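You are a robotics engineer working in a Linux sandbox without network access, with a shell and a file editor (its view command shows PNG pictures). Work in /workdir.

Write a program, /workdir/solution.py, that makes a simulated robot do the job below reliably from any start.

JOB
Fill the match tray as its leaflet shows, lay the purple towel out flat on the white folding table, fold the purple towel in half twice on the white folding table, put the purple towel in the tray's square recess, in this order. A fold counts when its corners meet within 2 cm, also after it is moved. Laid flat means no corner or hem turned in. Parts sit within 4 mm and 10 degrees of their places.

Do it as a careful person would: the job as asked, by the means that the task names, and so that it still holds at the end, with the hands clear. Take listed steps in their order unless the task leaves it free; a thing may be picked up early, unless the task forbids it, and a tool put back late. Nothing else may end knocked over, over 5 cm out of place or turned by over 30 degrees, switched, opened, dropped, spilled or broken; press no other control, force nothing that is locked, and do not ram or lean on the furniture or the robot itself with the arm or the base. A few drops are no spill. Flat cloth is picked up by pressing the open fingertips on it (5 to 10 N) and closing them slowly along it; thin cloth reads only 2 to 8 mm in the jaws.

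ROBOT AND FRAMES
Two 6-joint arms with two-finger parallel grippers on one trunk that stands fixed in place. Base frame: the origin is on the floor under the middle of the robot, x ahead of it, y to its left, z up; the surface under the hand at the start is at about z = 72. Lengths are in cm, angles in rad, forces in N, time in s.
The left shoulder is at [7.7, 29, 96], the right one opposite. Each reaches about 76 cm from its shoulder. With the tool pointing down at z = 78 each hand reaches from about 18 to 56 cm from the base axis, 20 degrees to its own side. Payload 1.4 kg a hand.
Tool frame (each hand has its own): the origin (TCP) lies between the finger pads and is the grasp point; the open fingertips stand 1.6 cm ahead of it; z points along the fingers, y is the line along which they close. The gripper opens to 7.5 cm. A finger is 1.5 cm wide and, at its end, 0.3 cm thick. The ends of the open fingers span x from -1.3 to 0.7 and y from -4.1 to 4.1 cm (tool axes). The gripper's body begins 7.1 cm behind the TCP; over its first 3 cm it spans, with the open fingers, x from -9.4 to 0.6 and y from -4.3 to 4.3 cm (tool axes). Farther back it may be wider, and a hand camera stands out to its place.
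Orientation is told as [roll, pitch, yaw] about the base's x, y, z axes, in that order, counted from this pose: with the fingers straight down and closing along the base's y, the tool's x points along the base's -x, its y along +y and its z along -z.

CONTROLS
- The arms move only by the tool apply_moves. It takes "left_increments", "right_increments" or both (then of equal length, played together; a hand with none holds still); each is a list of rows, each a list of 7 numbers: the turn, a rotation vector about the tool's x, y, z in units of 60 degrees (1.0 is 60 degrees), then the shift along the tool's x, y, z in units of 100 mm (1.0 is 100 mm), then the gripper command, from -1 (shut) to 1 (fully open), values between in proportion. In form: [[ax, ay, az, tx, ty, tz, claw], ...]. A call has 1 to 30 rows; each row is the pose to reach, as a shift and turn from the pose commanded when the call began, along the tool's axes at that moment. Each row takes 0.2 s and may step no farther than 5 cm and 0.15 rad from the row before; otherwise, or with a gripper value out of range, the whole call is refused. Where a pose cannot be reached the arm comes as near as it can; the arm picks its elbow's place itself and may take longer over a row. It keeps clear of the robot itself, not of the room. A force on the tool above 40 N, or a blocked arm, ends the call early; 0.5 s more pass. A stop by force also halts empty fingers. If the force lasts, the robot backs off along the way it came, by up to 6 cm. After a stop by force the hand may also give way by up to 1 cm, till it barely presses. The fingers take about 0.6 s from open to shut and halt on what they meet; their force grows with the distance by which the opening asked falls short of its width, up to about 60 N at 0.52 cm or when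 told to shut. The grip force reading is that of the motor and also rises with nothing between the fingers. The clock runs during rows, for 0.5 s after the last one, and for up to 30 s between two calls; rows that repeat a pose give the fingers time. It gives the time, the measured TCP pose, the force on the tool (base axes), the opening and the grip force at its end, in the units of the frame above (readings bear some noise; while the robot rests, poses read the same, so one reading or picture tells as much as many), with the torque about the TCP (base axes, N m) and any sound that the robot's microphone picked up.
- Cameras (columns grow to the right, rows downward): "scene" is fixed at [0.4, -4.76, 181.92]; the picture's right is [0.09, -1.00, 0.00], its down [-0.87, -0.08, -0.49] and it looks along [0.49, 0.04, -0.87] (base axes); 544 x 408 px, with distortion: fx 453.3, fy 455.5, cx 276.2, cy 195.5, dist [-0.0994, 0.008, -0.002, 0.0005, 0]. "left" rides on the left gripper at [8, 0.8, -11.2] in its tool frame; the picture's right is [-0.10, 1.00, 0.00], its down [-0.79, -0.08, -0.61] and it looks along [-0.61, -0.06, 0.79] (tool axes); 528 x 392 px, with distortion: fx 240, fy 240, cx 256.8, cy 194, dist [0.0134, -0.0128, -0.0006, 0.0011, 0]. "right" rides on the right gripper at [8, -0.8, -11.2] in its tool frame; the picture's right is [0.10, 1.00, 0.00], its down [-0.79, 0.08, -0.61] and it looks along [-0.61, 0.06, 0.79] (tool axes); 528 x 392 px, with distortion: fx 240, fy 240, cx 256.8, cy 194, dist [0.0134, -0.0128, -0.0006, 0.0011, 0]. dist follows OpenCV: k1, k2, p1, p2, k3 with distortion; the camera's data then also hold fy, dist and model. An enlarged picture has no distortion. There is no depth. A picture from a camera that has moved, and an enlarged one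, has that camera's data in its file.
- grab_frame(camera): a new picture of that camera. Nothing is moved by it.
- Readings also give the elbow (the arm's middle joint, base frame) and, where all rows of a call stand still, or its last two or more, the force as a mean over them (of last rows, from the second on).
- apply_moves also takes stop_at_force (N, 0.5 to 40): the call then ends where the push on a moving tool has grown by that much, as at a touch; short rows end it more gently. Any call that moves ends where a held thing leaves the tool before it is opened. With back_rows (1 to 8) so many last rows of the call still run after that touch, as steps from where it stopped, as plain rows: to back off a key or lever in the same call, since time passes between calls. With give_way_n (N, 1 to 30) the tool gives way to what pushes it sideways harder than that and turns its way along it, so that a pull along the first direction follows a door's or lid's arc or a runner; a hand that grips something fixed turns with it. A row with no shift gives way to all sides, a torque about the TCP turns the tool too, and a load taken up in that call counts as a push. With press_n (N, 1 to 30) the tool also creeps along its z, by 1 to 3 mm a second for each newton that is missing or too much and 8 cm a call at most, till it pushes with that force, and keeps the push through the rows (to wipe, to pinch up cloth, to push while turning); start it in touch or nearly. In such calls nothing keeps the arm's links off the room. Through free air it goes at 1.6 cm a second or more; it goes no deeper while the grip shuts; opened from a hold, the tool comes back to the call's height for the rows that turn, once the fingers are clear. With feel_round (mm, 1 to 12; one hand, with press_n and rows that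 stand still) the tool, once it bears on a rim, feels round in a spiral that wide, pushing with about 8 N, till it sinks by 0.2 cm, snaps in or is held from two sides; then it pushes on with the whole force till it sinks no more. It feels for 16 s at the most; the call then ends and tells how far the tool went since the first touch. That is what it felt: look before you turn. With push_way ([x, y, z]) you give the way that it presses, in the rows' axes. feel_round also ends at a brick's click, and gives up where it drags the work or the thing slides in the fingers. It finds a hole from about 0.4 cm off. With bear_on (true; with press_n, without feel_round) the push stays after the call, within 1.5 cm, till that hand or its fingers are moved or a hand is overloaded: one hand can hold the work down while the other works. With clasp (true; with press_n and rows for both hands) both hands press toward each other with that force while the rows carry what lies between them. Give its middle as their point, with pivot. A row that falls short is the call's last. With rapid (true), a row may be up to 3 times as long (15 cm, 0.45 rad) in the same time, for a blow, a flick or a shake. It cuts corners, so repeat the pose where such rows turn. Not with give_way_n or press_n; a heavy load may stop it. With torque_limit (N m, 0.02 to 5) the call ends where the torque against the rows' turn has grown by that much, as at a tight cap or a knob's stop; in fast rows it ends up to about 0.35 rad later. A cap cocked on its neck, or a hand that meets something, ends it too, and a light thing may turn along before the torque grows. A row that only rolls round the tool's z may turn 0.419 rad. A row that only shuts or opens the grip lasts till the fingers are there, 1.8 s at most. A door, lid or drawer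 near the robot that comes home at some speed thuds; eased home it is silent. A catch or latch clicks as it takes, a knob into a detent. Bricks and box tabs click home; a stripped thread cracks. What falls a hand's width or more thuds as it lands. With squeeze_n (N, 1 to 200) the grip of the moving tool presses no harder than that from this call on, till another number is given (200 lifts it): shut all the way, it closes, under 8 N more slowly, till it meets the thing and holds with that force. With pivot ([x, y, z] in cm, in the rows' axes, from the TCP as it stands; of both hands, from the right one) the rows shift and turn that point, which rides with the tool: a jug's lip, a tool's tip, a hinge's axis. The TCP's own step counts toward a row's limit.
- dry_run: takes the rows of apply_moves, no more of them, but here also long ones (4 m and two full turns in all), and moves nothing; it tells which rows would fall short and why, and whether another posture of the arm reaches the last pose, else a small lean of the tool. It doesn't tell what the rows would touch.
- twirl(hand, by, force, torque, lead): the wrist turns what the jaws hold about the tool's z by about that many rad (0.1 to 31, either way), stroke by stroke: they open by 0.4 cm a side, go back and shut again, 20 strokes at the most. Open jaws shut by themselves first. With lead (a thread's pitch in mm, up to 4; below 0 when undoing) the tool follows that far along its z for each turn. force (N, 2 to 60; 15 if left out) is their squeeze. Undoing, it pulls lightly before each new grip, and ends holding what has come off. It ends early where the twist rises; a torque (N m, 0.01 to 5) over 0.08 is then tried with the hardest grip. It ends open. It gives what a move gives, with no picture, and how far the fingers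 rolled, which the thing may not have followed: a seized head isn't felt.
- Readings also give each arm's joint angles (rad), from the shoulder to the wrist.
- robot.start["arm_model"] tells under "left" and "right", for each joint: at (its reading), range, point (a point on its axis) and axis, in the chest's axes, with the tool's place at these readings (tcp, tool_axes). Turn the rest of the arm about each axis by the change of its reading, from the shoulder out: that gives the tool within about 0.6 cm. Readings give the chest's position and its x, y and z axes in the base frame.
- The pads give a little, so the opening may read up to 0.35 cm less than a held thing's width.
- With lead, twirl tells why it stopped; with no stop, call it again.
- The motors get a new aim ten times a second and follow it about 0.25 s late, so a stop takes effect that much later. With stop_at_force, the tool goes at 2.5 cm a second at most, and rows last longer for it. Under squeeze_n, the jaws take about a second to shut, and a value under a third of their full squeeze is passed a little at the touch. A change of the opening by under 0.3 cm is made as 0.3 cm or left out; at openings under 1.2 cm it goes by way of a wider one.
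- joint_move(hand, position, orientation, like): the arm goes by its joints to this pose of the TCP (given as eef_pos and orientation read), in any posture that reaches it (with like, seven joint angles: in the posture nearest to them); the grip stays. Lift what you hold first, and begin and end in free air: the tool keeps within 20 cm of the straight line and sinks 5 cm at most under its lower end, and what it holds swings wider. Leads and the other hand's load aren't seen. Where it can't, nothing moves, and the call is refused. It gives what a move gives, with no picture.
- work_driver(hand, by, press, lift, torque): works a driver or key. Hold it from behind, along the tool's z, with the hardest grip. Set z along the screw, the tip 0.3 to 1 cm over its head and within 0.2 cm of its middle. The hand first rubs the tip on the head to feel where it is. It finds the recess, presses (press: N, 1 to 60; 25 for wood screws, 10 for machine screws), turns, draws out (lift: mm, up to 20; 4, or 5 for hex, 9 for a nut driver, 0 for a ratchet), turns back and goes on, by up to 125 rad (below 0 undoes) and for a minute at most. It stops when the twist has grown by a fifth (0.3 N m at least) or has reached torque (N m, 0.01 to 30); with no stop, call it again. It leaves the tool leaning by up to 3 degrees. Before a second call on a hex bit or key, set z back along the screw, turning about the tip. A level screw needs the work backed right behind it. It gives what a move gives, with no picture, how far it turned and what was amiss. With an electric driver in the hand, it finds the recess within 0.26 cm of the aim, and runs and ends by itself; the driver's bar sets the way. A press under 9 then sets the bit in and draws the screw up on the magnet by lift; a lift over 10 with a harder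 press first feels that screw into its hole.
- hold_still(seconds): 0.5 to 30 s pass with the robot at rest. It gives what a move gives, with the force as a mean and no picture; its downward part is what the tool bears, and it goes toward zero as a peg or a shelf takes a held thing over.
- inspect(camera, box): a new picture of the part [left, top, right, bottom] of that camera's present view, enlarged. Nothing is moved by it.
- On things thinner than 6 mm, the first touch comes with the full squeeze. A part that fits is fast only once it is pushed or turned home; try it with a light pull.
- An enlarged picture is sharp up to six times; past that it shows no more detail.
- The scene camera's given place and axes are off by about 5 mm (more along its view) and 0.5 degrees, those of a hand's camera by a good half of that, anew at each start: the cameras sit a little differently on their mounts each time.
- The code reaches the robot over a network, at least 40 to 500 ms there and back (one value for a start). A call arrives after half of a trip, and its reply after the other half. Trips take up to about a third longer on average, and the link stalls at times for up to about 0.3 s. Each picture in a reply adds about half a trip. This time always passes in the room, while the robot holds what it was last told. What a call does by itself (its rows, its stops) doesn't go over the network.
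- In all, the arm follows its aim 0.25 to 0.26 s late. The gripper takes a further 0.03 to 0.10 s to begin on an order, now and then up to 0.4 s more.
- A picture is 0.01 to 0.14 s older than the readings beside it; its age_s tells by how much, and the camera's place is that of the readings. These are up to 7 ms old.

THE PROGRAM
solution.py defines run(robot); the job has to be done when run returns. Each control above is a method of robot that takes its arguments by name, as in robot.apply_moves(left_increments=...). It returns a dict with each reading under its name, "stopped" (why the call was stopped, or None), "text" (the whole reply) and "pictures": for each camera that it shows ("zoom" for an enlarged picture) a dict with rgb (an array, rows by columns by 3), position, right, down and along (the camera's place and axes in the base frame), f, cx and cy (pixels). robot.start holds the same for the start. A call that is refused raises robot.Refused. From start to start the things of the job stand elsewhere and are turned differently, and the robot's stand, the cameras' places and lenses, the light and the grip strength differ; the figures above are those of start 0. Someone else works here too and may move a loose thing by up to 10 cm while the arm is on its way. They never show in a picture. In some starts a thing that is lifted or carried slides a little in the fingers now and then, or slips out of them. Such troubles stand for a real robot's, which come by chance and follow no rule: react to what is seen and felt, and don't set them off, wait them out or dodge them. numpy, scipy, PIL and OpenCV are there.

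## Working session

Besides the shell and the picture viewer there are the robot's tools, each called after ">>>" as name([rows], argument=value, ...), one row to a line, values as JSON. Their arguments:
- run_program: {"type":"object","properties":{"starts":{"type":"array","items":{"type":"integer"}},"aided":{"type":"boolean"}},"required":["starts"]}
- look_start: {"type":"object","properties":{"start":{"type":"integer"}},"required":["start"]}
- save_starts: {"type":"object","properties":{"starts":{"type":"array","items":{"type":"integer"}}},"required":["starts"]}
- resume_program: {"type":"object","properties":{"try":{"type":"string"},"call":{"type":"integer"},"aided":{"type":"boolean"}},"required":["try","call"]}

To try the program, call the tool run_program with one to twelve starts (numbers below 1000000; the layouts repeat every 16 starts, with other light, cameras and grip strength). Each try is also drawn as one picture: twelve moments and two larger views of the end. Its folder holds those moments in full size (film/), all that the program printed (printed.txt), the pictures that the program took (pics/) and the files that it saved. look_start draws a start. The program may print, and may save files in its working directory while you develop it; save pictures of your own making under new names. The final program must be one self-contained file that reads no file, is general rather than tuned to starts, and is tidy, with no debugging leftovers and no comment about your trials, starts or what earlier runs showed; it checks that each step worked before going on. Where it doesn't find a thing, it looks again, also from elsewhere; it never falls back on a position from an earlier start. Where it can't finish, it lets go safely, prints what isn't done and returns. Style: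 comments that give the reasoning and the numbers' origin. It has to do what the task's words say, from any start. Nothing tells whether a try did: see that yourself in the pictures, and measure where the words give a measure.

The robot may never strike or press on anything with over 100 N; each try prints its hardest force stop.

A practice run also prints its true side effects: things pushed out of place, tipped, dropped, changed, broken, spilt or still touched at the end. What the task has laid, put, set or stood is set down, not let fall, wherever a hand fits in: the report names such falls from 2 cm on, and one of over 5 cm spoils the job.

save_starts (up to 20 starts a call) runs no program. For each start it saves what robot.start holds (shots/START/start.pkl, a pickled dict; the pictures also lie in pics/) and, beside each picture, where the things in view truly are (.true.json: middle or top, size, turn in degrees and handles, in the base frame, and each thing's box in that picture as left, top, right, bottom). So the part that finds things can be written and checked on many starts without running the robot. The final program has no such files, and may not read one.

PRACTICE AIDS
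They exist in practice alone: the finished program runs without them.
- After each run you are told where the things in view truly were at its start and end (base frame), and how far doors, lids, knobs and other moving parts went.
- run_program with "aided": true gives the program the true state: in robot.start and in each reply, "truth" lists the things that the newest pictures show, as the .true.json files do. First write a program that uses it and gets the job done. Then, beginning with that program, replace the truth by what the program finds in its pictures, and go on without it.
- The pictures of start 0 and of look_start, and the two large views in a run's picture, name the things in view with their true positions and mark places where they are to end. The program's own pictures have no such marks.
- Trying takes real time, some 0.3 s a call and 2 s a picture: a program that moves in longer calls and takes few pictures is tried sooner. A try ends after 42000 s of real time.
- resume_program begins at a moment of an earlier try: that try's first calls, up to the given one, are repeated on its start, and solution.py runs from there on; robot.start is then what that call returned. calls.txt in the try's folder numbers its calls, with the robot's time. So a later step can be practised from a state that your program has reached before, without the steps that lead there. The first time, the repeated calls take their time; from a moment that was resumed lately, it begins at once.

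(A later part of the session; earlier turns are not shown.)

View /workdir/tmp/a.png

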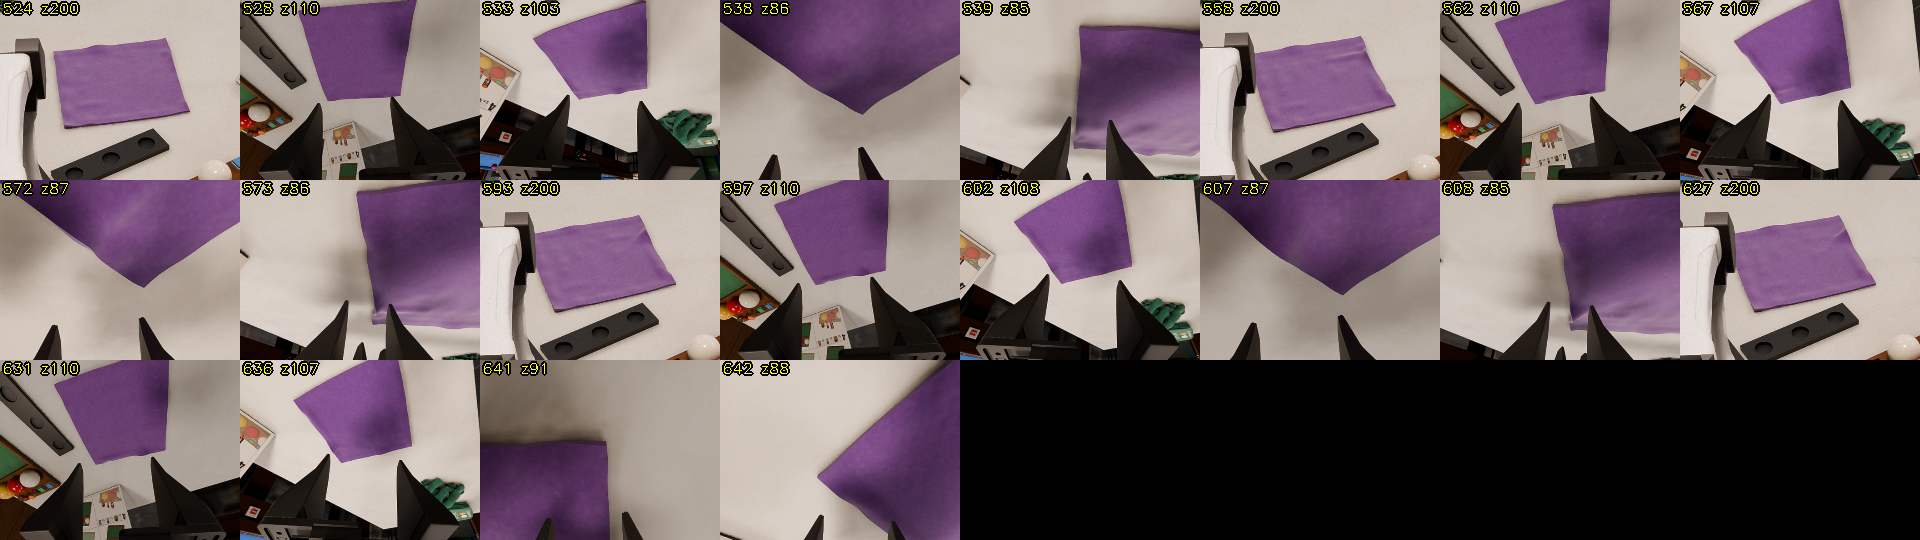

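```bash
cd /workdir && ls src tmp | head -100 && wc -l src/*.py && cat src/60_outline.py
```

```text
src:
10_base.py
20_rig.py
30_tray.py
40_parts.py
50_fill.py
60_outline.py
70_cloth.py
80_towel.py
90_main.py
base.py
dev.py
dev2.py

tmp:
a.png
a3.py
a9.py
b.png
c1.py
c1_a.pkl
c1_b.pkl
c2.py
c3.py
c4.py
c4_a.pkl
c4_b.pkl
c5.pkl
c5.py
c6.py
c7.py
cal.pkl
cal2.pkl
cc.py
cl.py
col.py
cq.py
cq2.py
cs.py
cs2.py
cu.py
e1.py
e10.py
e2.py
e3.py
e4.py
e5.py
e6.py
e7.py
e8.py
e9.py
ed.py
f1.py
f2.py
f3.py
f7.py
fa.py
fd.py
fe.py
fits.pkl
fo.py
hooks.py
k1.py
k2.py
lay.py
lib.py
m0.png
m1.png
m2.png
m3.png
mc.py
mc2.py
mock.py
mock2.py
mock3.py
mont.py
names.py
o1
o2
oc.py
old_60_cloth.py
old_70_towel.py
p1.py
p13a.py
p14a.py
p14b.py
p2.py
p3.py
p4.py
p5.py
p6.py
pl.py
pm.py
q.py
q1.py
q2.py
q3.py
q4.py
q5.py
r144.py
   227 src/10_base.py
   331 src/20_rig.py
   364 src/30_tray.py
   206 src/40_parts.py
   567 src/50_fill.py
   148 src/60_outline.py
   328 src/70_cloth.py
   476 src/80_towel.py
    34 src/90_main.py
   111 src/base.py
    46 src/dev.py
    90 src/dev2.py
  2928 total


# ---------------------------------------------------------------------------------------------- seeing the towel

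TOWEL, LAYER = 25.8, 0.55   # the towel's side and thickness, measured in pictures


def cross(a, b):
    return a[..., 0] * b[..., 1] - a[..., 1] * b[..., 0]


def line_through(points):
    """The best line through points in the plane: its middle, its way from first to last, and their scatter about it."""
    middle = points.mean(0)
    _, spread, axes = np.linalg.svd(points - middle, full_matrices=False)
    return middle, axes[0] * np.sign(axes[0] @ (points[-1] - points[0])), spread[1] / math.sqrt(len(points))


def square_about(middle, half, yaw=0.0, count=2):
    """A grid of count by count points that fills a level square."""
    shares = np.linspace(-half, half, count)
    return middle + np.array([(x, y, 0) for x in shares for y in shares]) @ rot([0, 0, yaw]).T


def towel_middle(view):
    """The middle of the largest purple patch in a picture, as a list of one point or of none."""
    chart = Chart((10, -70), (85, 80), 0.5)
    mask = (chart.draw(view, purple(view), TABLE + 1.0) > 0.5).astype(np.uint8)
    blobs = cv2.findContours(mask, cv2.RETR_EXTERNAL, cv2.CHAIN_APPROX_SIMPLE)[0]
    area, middle = max(map(hull_area, blobs), key=lambda blob: blob[0], default=(0, None))
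    return [at(chart.places(middle), TABLE)] if area * chart.cell ** 2 > 25 else []


def corner_spread(view, corner, diagonal, layers):
    """How far apart the corners of a stack's layers lie, seen from above; None if the picture doesn't show that place.

    Rays fan out from inside the corner. On each, the first sharp step in brightness is the top layer's rim and the end
    of the purple is the whole stack's. The corners are the outermost points of these two rims.
    """
    radii, ways = np.arange(0, 9, 0.03), np.array([toward(heading(diagonal) + turn * DEG) for turn in range(-48, 49)])
    top, middle = (corner + level * LAYER * UP - 5.5 * diagonal + ways[:, None] * radii[:, None]
                   for level in (layers + 0.5, layers / 2 - 0.4))     # the top corner stands a little proud
    if sample(view.hidden, view.project(top[20:-20, :220]), 1).any() or unit(view.c - corner)[2] < math.cos(28 * DEG):
        return None
    brightness = np.log(sample(view.rgb.mean(2), view.project(top)) + 0.03)
    slope = abs(gaussian_filter(brightness, (0.7, 1.3), (0, 1))) / 0.03
    # Wrinkles change the brightness by less than 55 percent per cm; the innermost 1.8 cm tell the grain.
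    step = (slope > max(0.55, 7 * np.median(slope[:, :60]))) & (radii > 1)
    beyond = np.logical_and.accumulate(sample(purple(view), view.project(middle))[:, ::-1] < 0.5, 1)[:, ::-1]
    corners = []
    for fan, edge, rays in (top, step, [48]), (middle, beyond, [21, 48, 75]):
        rim = fan[np.arange(len(fan)), median_filter(edge.argmax(1), 5)]
        corners += list(rim[(rim @ ways[rays].T).argmax(0), :2])
    return cdist(corners, corners).max()


class Outline:
    """The towel's footprint around middle: points 1 mm apart, counter-clockwise, and which of them are in plain sight."""

    def __init__(self, views, middle, half, layers=1):
        chart, self.ground, self.layers = Chart(middle - half, middle + half, 0.07), middle[2], layers
        cloth = unseen = 1.0
        # A place lies under the cloth if its foot and its top look purple in every picture that shows them.
        # That leaves out the cloth's sides, and much of what a heap hides behind itself.
        levels = self.ground + 0.05, self.ground + layers * LAYER
        for view in views:
            tint, hidden = purple(view), cv2.dilate(view.hidden, np.ones((5, 5), np.uint8)).astype(np.float32)
            blind = np.maximum(*(chart.draw(view, hidden, z, 1.0) for z in levels))
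            cloth = np.minimum(cloth, np.maximum(blind, np.minimum(*(chart.draw(view, tint, z) for z in levels))))
            unseen = np.minimum(unseen, blind)
        unseen[[0, -1]] = unseen[:, [0, -1]] = 1
        mask = ((cloth > 0.5) & (unseen < 0.5)).astype(np.uint8)
        contours = cv2.findContours(mask, cv2.RETR_EXTERNAL, cv2.CHAIN_APPROX_NONE)[0]
        contour = max(contours, key=cv2.contourArea, default=np.zeros((1, 1, 2), np.int32))
        rough = gaussian_filter1d(chart.places(contour[:, 0]), 1.0, axis=0, mode='wrap')
        way = np.r_[0, np.linalg.norm(np.diff(rough, axis=0), axis=1).cumsum()]
        self.points = np.array([np.interp(np.arange(0, way[-1] + 0.05, 0.1), way, k) for k in rough.T]).T
        self.seen = sample(cv2.dilate(unseen, np.ones((5, 5), np.uint8)), chart.pixels(self.points)) == 0
        self.area, self.middle = cv2.contourArea(contour) * chart.cell ** 2, at(self.points.mean(0), self.ground)
        tangents = np.roll(self.points, -3, 0) - np.roll(self.points, 3, 0)
        self.normals = tangents[:, ::-1] * [1, -1] / np.maximum(np.linalg.norm(tangents, axis=1, keepdims=True), 1e-6)

    def rim(self, point, outward):
        """How far beyond a point lies the edge that faces outward; None if none is seen within 2.5 cm."""
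        offsets = self.points - point[:2]
        beyond = offsets @ outward[:2]
        near = self.seen & (abs(cross(offsets, outward)) < 0.6) & (abs(beyond) < 2.5) & (self.normals @ outward[:2] > 0.7)
        return float(np.median(beyond[near])) if near.sum() > 3 else None

    def locate(self, point, sides, aside=0.0):
        """Finds a corner or a place on a hem again near where it is expected, given which ways its edges face; or None.

        With aside, the first edge is measured that far from the corner, and the second may be out of sight.
        """
        for back in 3.0, 1.4:
            steps = []
            for side, distance in zip(sides, (aside or back, back)):
                steps.append(self.rim(point - distance * (sum(sides) - side), side))
                point = point + (steps[-1] or 0.0) * side
        return None if None in steps[:1 if aside else 2] else point

    def oblong(self):
        """The corners of the straight-sided figure that the towel makes, counter-clockwise; None if it makes none.

        A corner that is turned in by 2 cm each way leaves the figure's corner 1.4 cm outside the cloth.
        """
        if self.area < 80:
            return None
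        box = cv2.boxPoints(cv2.minAreaRect(self.points.astype(np.float32))).astype(float)
        box = box[::int(np.sign(cross(box[1] - box[0], box[2] - box[1])))]
        lines = []
        for a, b in zip(box, np.roll(box, -1, 0)):
            share = (self.points - a) @ (b - a) / norm(b - a) ** 2
            own = self.seen & (abs(share - 0.5) < 0.42) & (cross(self.normals, unit(b - a)) > 0.7)
            if own.sum() < 3 * norm(b - a):
                return None
            lines.append(line_through(self.points[own]))
        corners = np.array([a + u * cross(b - a, v) / cross(u, v)
                            for (a, u, _), (b, v, _) in zip(lines, lines[1:] + lines[:1])])
        missing, wavy = cdist(self.points, corners).min(0).max(), max(line[2] for line in lines)
        # In a stack each layer has its own corners, which makes the figure less neat.
        neat = missing < 0.95 + 0.2 * self.layers and wavy < 0.33 + 0.07 * self.layers
        return np.c_[corners, np.full(4, self.ground)] if neat else None

    def tips(self):
        """Where the outline comes to a point, as {index: (likeness to one of the towel's corners, place, sides)}.

        Folds make such points too, but theirs are rounded, or are not square.
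        """
        points, count, found = self.points, len(self.points), {}
        before, after = (np.roll(points, k, 0) - points for k in (9, -9))
        angle = np.arctan2(cross(after, before), (after * before).sum(1)) % (2 * math.pi)
        for i in np.flatnonzero((angle == minimum_filter1d(angle, 25, mode='wrap')) & (angle < 150 * DEG)):
            legs = [(i + sign * np.arange(3, 17)) % count for sign in (1, -1)]
            if self.seen[np.r_[i, legs[0][:8], legs[1][:8]]].all():
                (a, u, bent_a), (b, v, bent_b) = (line_through(points[leg]) for leg in legs)
                blunt = norm(a + u * cross(b - a, v) / max(cross(u, v), 0.2) - points[i])
                askew = math.asin(np.clip(u @ v, -1, 1))
                likeness = math.exp(-(askew / (18 * DEG)) ** 2 - (blunt / 0.25) ** 2 - ((bent_a + bent_b) / 0.06) ** 2)
                found[i] = likeness, at(points[i], self.ground), [toward(heading(-u - v) + k * math.pi / 4) for k in (1, -1)]
        return found

    def hem(self, start, sense):
        """For how many points the outline runs straight from one of them, forward (sense 1) or backward (-1)."""
        run = self.points[(start + sense * np.arange(round(10 * TOWEL) + 15)) % len(self.points)] - self.points[start]
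        # A hem that lies flat bows by 3 percent at most.
        return next((n - 5 for n in range(30, len(run), 5)
                     if abs(cross(run[:n], unit(run[n]))).max() > 0.3 + 0.002 * n), len(run))
```

```bash
cd /workdir && cat src/70_cloth.py
```

```text
# ----------------------------------------------------------------------------------------------- handling cloth

# By the number of layers: how far inside the rim the inner finger presses, and how much higher than on one layer it
# stands there. Bent up into the jaws, a loose layer falls 0.8 cm short of the one above, so two need more bite.
# Four are scooped up at a crease, and these numbers only tell how they are laid down.
BITE, RISE = {1: 2.7, 2: 3.5, 4: 3.3}, {1: 0.0, 2: 0.45, 4: 1.3}
# To take only the upper half of a stack, the outer finger stands this much higher than the inner one, which squashes
# it. That puts the outer fingertip just above the lower half.
PEEL = 0.45
BESIDE = 0.6        # the outer finger comes down this far outside the rim
SQUASHED = 0.3      # what one layer reads in the shut jaws, and under a pressing fingertip
PRESS = 6.5         # N; the task asks for 5 to 10
SCOOP = 58 * DEG    # a finger pushed along the table jams unless it leans by more than the angle of friction, about 45
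GUARD = 2.5         # the robot stops arms that come about this near to each other
HOVER = 6.0         # from this height a hand's camera sees 2.5 cm past the place where the fingers will come down


class Mishap(Exception):
    """The cloth was not caught or has slipped, or an arm was stopped on its way."""


def tip_pose(arm, point, R):
    R = arm.eased(point - R @ pad(R), R)
    return point - R @ pad(R), R


def tip_of(arm):
    p, R, _ = arm.pose
    return p + R @ pad(R)


class Grasp:
    """A place where the jaws straddle the cloth's rim: a corner or a spot on a hem, with the ways that the edges face.

    With aside, the fingers take the first of a corner's edges that far from the corner. With peel, they take only the
    upper half of the layers, and reach farther in, as its rim may lie inside the one that shows.
    """

    def __init__(self, point, sides, layers=1, aside=0.0, peel=False):
        self.point, self.sides, self.layers, self.aside = point, sides, layers, aside
        self.diagonal = len(sides) == 2 and not aside
        self.inward = -unit(sum(sides) if self.diagonal else sides[0])
        self.yaw = heading(self.inward) + math.pi / 2       # of a hand that closes straight across the rim
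        self.rim = point - aside * sides[-1]
        taken = layers // 2 if peel else layers
        self.bite, self.shut = BITE[taken] + 0.5 * peel, taken * SQUASHED
        # How much higher the inner fingertip stands than on one layer, and than the outer one.
        self.rise, self.roll = (RISE[layers] * 0.6, -PEEL) if peel else (RISE[layers], RISE[layers])

    @property
    def wide(self):
        return self.bite + BESIDE

    @property
    def spot(self):
        """Where the inner finger presses."""
        return self.rim + self.bite * self.inward

    def shifted(self, step, deeper=0.0):
        other = copy.copy(self)
        other.point, other.rim, other.bite = self.point + step, self.rim + step, self.bite + deeper
        return other

    def span(self, R):
        """The opening that puts the outer finger beside the cloth; jaws that are askew to a hem need more."""
        return self.wide if self.diagonal else self.wide / max(0.7, abs(R[:, 1] @ self.inward))

    def finger(self, R, opening):
        """The inner fingertip, which is the one on the cloth, in the tool's axes."""
        return pad(R) + [0, math.copysign(opening / 2, R[:, 1] @ self.inward), 0]

    def pose(self, R, opening, lift=0.0):
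        """The tool's pose with the inner fingertip on the cloth, given the hand's axes with level jaws.

        On a stack the hand rolls, so that the outer fingertip still reaches the table and gets under the last layer.
        """
        way = math.copysign(1, R[:, 1] @ self.inward) * R[:, 1]
        rolled = rot(math.asin(self.roll / max(opening, abs(self.roll) + 1.3)) * np.cross(way, UP)) @ R
        # Jaws that are askew to a corner's diagonal still have to cross it inside the cloth.
        inner = self.rim + 1.7 * (self.inward - (self.inward @ way) * way) + self.bite * way if self.diagonal else self.spot
        return inner + (self.rise + SQUASHED + lift) * UP - rolled @ self.finger(R, opening), rolled

    def scooping(self, R, inside, opening, lift=0.0):
        """The tool's pose and opening with the hand rolled far over and its lower fingertip that far inside the rim."""
        rolled = rot(SCOOP * np.cross(self.inward, UP)) @ R
        lower = self.rim + inside * self.inward + (SQUASHED + lift) * UP
        return lower - rolled @ (self.finger(R, opening) * [1, -1, 1]), rolled, opening

    def held(self, R):
        """The shut fingertips' place and the tool's axes."""
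        p, rolled = self.pose(R, self.shut)
        return p + rolled @ pad(rolled), rolled

    def stances(self, table, arm, freedom):
        """How an arm can pinch here, within freedom (degrees) of closing straight across: (cost, turn, tilt, axes)."""
        body = gripper_points(arm, self.wide)
        upper = np.tile(body[:, 2] < -4, 3)
        for turn, tilt in itertools.product(range(0, 360, 10), (-15, -7, 2, 10, 18, 25, 31, 36, 41)):
            askew, R = abs(wrap(turn, 180)), attitude(self.yaw + turn * DEG, tilt * DEG)
            if askew > freedom or arm.slack(*self.pose(R, self.wide)) < 0.05:
                continue
            poses = [self.pose(R, self.wide), self.pose(R, self.shut), self.pose(R, self.wide, HOVER)]
            slack, points = min(arm.slack(*pose) for pose in poses), np.concatenate([p + body @ axes.T for p, axes in poses])
            # All but the fingers stay above the ball rest, which is 1.2 cm high, and the tray.
            room = min(table.clearance(points, None, False), table.clearance(points[upper]) - 0.9)
            if slack > 0.05 and room > 0.6:
                yield askew / 40 + ((tilt - 10) / 26) ** 2 + 2 * max(0, 0.25 - slack) + max(0, 1.2 - room), turn, tilt, R

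    def found_by(self, rig, arm):
        """The same grasp, measured again by a hand that is over it; None if that hand doesn't see the rim there."""
        outline = Outline([rig.look(arm, [self.point, self.rim], 5.5)], self.rim, 7.0 + self.aside / 2, self.layers)
        point = outline.locate(self.point, self.sides, self.aside)
        if point is None:
            # A corner that is not square, or half hidden by the heap, still shows as the rim's outermost point.
            offsets = outline.points[outline.seen] - self.rim[:2]
            near = offsets[np.linalg.norm(offsets, axis=1) < 1.5]
            if not len(near):
                return None
            point = self.point + at(near[(near @ self.inward[:2] + 0.5 * np.linalg.norm(near, axis=1)).argmin()], 0)
        return self.shifted(point - self.point)


def spacing(poses):
    """How near two arms in these poses, {arm: (place, axes)}, come to each other."""
    if len(poses) < 2 or math.dist(*(pose[0] for pose in poses.values())) > 55:
        return 20.0
    clouds = []
    for arm, (p, R, *_) in poses.items():
        joints = arm.skeleton(arm.joints(p, R)[0])[0]
        clouds.append(np.r_[np.linspace(joints[0], joints[1], 6), np.linspace(joints[1], joints[2], 6)[1:], joints[3:4],
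                            p + gripper_points(arm, 3.0) @ R.T])
    # The links are 10 cm thick; the robot's own guard gives the upper arms, with their motors, a wider berth.
    radii = np.pad([7.0] * 6 + [5.0] * 6, (0, len(clouds[0]) - 12))
    return (cdist(*clouds) - radii - radii[:, None]).min()


def in_turns(paths):
    """Times the arms' rows, together or one after the other, so that they keep apart: (least spacing, rows)."""
    longest, options = max(map(len, paths.values())), []
    for late in None, *paths:
        waits = {arm: longest - len(rows) if late is None else longest * (arm is late) for arm, rows in paths.items()}
        timed = {arm: [arm.pose] * waits[arm] + rows for arm, rows in paths.items()}
        options.append((min(spacing({arm: rows[min(i, len(rows) - 1)] for arm, rows in timed.items()})
                            for i in range(3, 2 * longest + 3)), timed))
        if options[-1][0] > GUARD:
            break
    return max(options, key=lambda option: option[0])


def passable(table, curve):
    """Whether the arms can take the fingertips along curve(t) -> {arm: (point, axes)}."""
    for t in np.linspace(1, 0.1, 10):
        poses = {arm: tip_pose(arm, *stop) for arm, stop in curve(t).items()}
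        if spacing(poses) < GUARD or any(
                arm.slack(p, R) < -0.01 or table.clearance(p + gripper_points(arm, 0.0) @ R.T, None, False) < 0.6
                for arm, (p, R) in poses.items()):
            return False
    return True


def cheapest(options, count):
    """The cheapest ways to pick one option, (cost, ...), for each arm, {arm: options}: (cost, {arm: the rest of it})."""
    picks = heapq.nsmallest(count, itertools.product(*options.values()), key=lambda pick: sum(one[0] for one in pick))
    return [(sum(one[0] for one in pick), {arm: one[1:] for arm, one in zip(options, pick)}) for pick in picks]


def transfer(table, starts, ends, route, freedom, leeway, mirrored=False):
    """The best way to pinch the cloth at starts and lay it down at ends, each {arm: Grasp}, or None.

    The hands turn as the cloth does and keep their tilt, within leeway (degrees). In a fold, mirrored, the cloth
    passes under the other finger instead. route makes the curve between the fingertips' poses at both ends.
    Returns (cost, first axes, last axes).
    """
    def clear(grasps, choices, count):
        """A few of the cheapest choices in which the arms keep apart, low and lifted."""
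        return itertools.islice(((cost, pick) for cost, pick in cheapest(choices, count) if all(
            spacing({arm: grasps[arm].pose(pick[arm][0], grasps[arm].shut, lift) for arm in pick}) > GUARD + 0.5
            for lift in (0, HOVER))), 0, count // 50, 3)

    options = {}
    for arm, start in starts.items():
        firsts, options[arm] = list(start.stances(table, arm, freedom)), []
        lasts = list(ends[arm].stances(table, arm, freedom + leeway)) if firsts else []
        for cost, turn, tilt, R in firsts:
            twists = [math.hypot(wrap(last[1] - (180 - turn if mirrored else turn), 360), last[2] - tilt) for last in lasts]
            # The hand takes the shorter way round, which must not lead through the stop of its roll joint.
            onward = [(0.6 * last[0] + twist / 30, last[3]) for last, twist in zip(lasts, twists) if twist <= leeway
                      and abs(swivel(arm, ends[arm].point, last[3]) - swivel(arm, start.point, R)) < 170 * DEG]
            if onward:
                options[arm].append((cost + min(one[0] for one in onward), R, onward))
        if not options[arm]:
            return None
    for cost, pick in clear(starts, options, 1800):
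        for _, last in clear(ends, {arm: onward for arm, (_, onward) in pick.items()}, 600):
            axes = [{arm: one[0] for arm, one in choice.items()} for choice in (pick, last)]
            held = [{arm: grasps[arm].held(R) for arm, R in each.items()} for grasps, each in zip((starts, ends), axes)]
            if passable(table, route(*held)):
                return cost, *axes
    return None


def swivel(arm, point, R):
    """The hand's yaw, counted on through the turret and the roll joint without ever wrapping round."""
    radial = heading(point - SHOULDER[arm.side])
    return radial + wrap(hand_yaw(R) - radial)


def blend(R0, R1, t):
    return R0 @ rot(t * rotvec(R0.T @ R1))


def follow(rig, curve, rows, start=0.0, end=1.0):
    """Takes the fingertips that hold the cloth along a curve, or a part of it."""
    stops = [curve(start + t * (end - start)) for t in ease(np.arange(1, rows + 1) / rows)]
    paths = {arm: [(*tip_pose(arm, *stop[arm]), 0.0) for stop in stops] for arm in stops[0]}
    if rig.move(paths, touching=True) or any(arm.gap < SQUASHED / 2 or norm(tip_of(arm) - point) > 3
                                             for arm, (point, _) in stops[-1].items()):
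        raise Mishap


def in_step(stops, step):
    """Rows that take several arms to their stops, {arm: (place, axes, opening)}, in the same time."""
    count = max(len(arm.path(stop, step=step, rows=2)) for arm, stop in stops.items())
    return {arm: arm.path(stop, step=step, rows=count) for arm, stop in stops.items()}


def trim(rig, stops):
    """Takes out the last millimetres by which friction leaves the arms off their stops."""
    for _ in range(2):
        if all(norm(arm.pose[0] - stop[0]) < 0.17 for arm, stop in stops.items()):
            break
        rig.move(in_step(stops, 0.4), touching=True)


def approach(rig, stops):
    """Brings the hands to their stops over the cloth; where their ways would cross, first to places farther apart."""
    rig.park(*(arm for arm in rig.arms.values() if len(stops) == 2 or arm not in stops))
    for arm in stops:
        rig.renew(arm)
    middle = np.mean([stop[0] for stop in stops.values()], 0)
    for apart in 0.0, 4.0, 8.0:
        paths = {arm: rig.over(arm, p + apart * unit(p - middle), *rest) for arm, (p, *rest) in stops.items()}
        least, paths = in_turns(paths)
        if least > GUARD - 0.5:
            break
    if least < GUARD - 0.5 or rig.move(paths) or apart and rig.move(in_step(stops, 2.0)):
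        raise Mishap


def pinch(rig, grasps, axes):
    """Hovers, looks, presses the open fingertips on the cloth and closes them slowly; a hand that misses tries deeper.

    The inner finger stays where it is and the outer one sweeps the rim up against it, so the towel isn't dragged.
    Returns for each arm the step from the grasp's point, as its camera saw it, to where the inner finger came down.
    """
    def stops(lift):
        return {arm: (*grasp.pose(axes[arm], grasp.span(axes[arm]), lift), grasp.span(axes[arm]))
                for arm, grasp in grasps.items()}

    def pressing(arm, opening, share):
        grasp = grasps[arm]
        force = -share * (PRESS + 0.8 * (grasp.layers - 1)) * UP
        return (*arm.pushing(*grasp.pose(axes[arm], max(opening, grasp.shut)), force), opening)

    approach(rig, stops(HOVER))
    bites = {}
    for _ in range(2):
        grasps = {arm: grasp.found_by(rig, arm) for arm, grasp in grasps.items()}
        if None in grasps.values():
            break
        spans = {arm: stop[2] for arm, stop in stops(0.0).items()}
        rig.move(in_step(stops(1.3), 1.6), touching=True)
        trim(rig, stops(1.3))
        rig.move(in_step(stops(0.3), 0.4), touching=True)
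        rig.move({arm: [pressing(arm, spans[arm], share) for share in (0, 0.35, 0.7, 1)] for arm in grasps}, True)
        for arm, grasp in grasps.items():
            bites[arm] = at(arm.pose[0] + arm.pose[1] @ grasp.finger(axes[arm], spans[arm]) - grasp.point, 0.0)
        # The gripper takes steps of 3 mm or more only, and none under 1.2 cm but the last.
        count = int((min(spans.values()) - 1.3) / 0.33) + 1
        if rig.move({arm: [pressing(arm, opening, 1) for opening in (*np.linspace(spans[arm], 1.3, count)[1:], 0, 0, 0)]
                     for arm in grasps}, True, squeeze_n=200):
            break
        grasps = {arm: grasp.shifted(0.0, 0.7) for arm, grasp in grasps.items() if arm.gap < 0.6 * SQUASHED}
        if not grasps:
            return bites
        rig.move(in_step(stops(HOVER), 1.2), touching=True)
    raise Mishap


def scoop(rig, arm, grasp, R):
    """Slides one fingertip along the table under a stack's crease while the other closes down on it.

    A pinch would bend the stack up into the jaws, which draws the upper layers out of line.
    """
    approach(rig, {arm: (*grasp.pose(R, 4.0, HOVER), 4.0)})
    grasp = grasp.found_by(rig, arm)
    if grasp is None or rig.move({arm: arm.path(*(grasp.scooping(R, -1.2, 4.0, lift) for lift in (3.5, 0.6)), step=1.6)}):
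        raise Mishap
    p, rolled, _ = grasp.scooping(R, -1.2, 4.0)
    rig.move({arm: [(*arm.pushing(p, rolled, -force * UP), 4.0) for force in (0, 1.5, 3)]}, touching=True)
    touch = np.clip(arm.pose[0][2] - p[2], -0.4, 0.4)
    # The upper fingertip comes down 2.8 cm inside the rim, and the lower one passes under it.
    rows = [grasp.scooping(R, inside, 4.0, touch) for inside in np.linspace(-1.2, 2.8 - 4.0 * math.cos(SCOOP), 6)]
    rows += [(*grasp.scooping(R, 2.8 - max(opening, 1.1) * math.cos(SCOOP), max(opening, 1.1), touch)[:2], opening)
             for opening in (*np.linspace(4.0, 1.6, 8)[1:], 0, 0, 0)]
    if rig.move({arm: [(*arm.pushing(p, axes, -1.5 * UP), opening) for p, axes, opening in rows]}, True,
                squeeze_n=200) or arm.gap < 2 * SQUASHED:
        raise Mishap


def unscoop(rig, arm, grasp):
    """The upper finger lifts off the stack, and the lower one slides out sideways from under it."""
    p, R, _ = arm.pose
    way = math.copysign(0.5, R[:, 1] @ grasp.inward) * R[:, 1]
    rows = [(p + (opening - arm.gap) * way, R, opening) for opening in (1.5, 2.0, 2.5, 3.0, 3.0)]
    rig.move({arm: rows + glide(rows[-1], (rows[-1][0] - 4 * grasp.inward + UP, R, 3.0), 0.6)}, touching=True)
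    rig.move({arm: arm.path((arm.pose[0] + HOVER * UP, R), step=1.5)})


def release(rig, grasps, axes):
    """The pinch in reverse: one finger stays on the cloth while the other backs away, so that the rim can unroll."""
    like = next(iter(grasps.values()))
    openings = np.arange(max(1.3, like.shut + 0.5), like.wide + 0.9, 0.45)
    rig.move({arm: [(*grasp.pose(axes[arm], opening), opening) for opening in openings] for arm, grasp in grasps.items()},
             touching=True)
    rig.move(in_step({arm: (*grasp.pose(axes[arm], openings[-1], HOVER), openings[-1]) for arm, grasp in grasps.items()}, 1.5))
```

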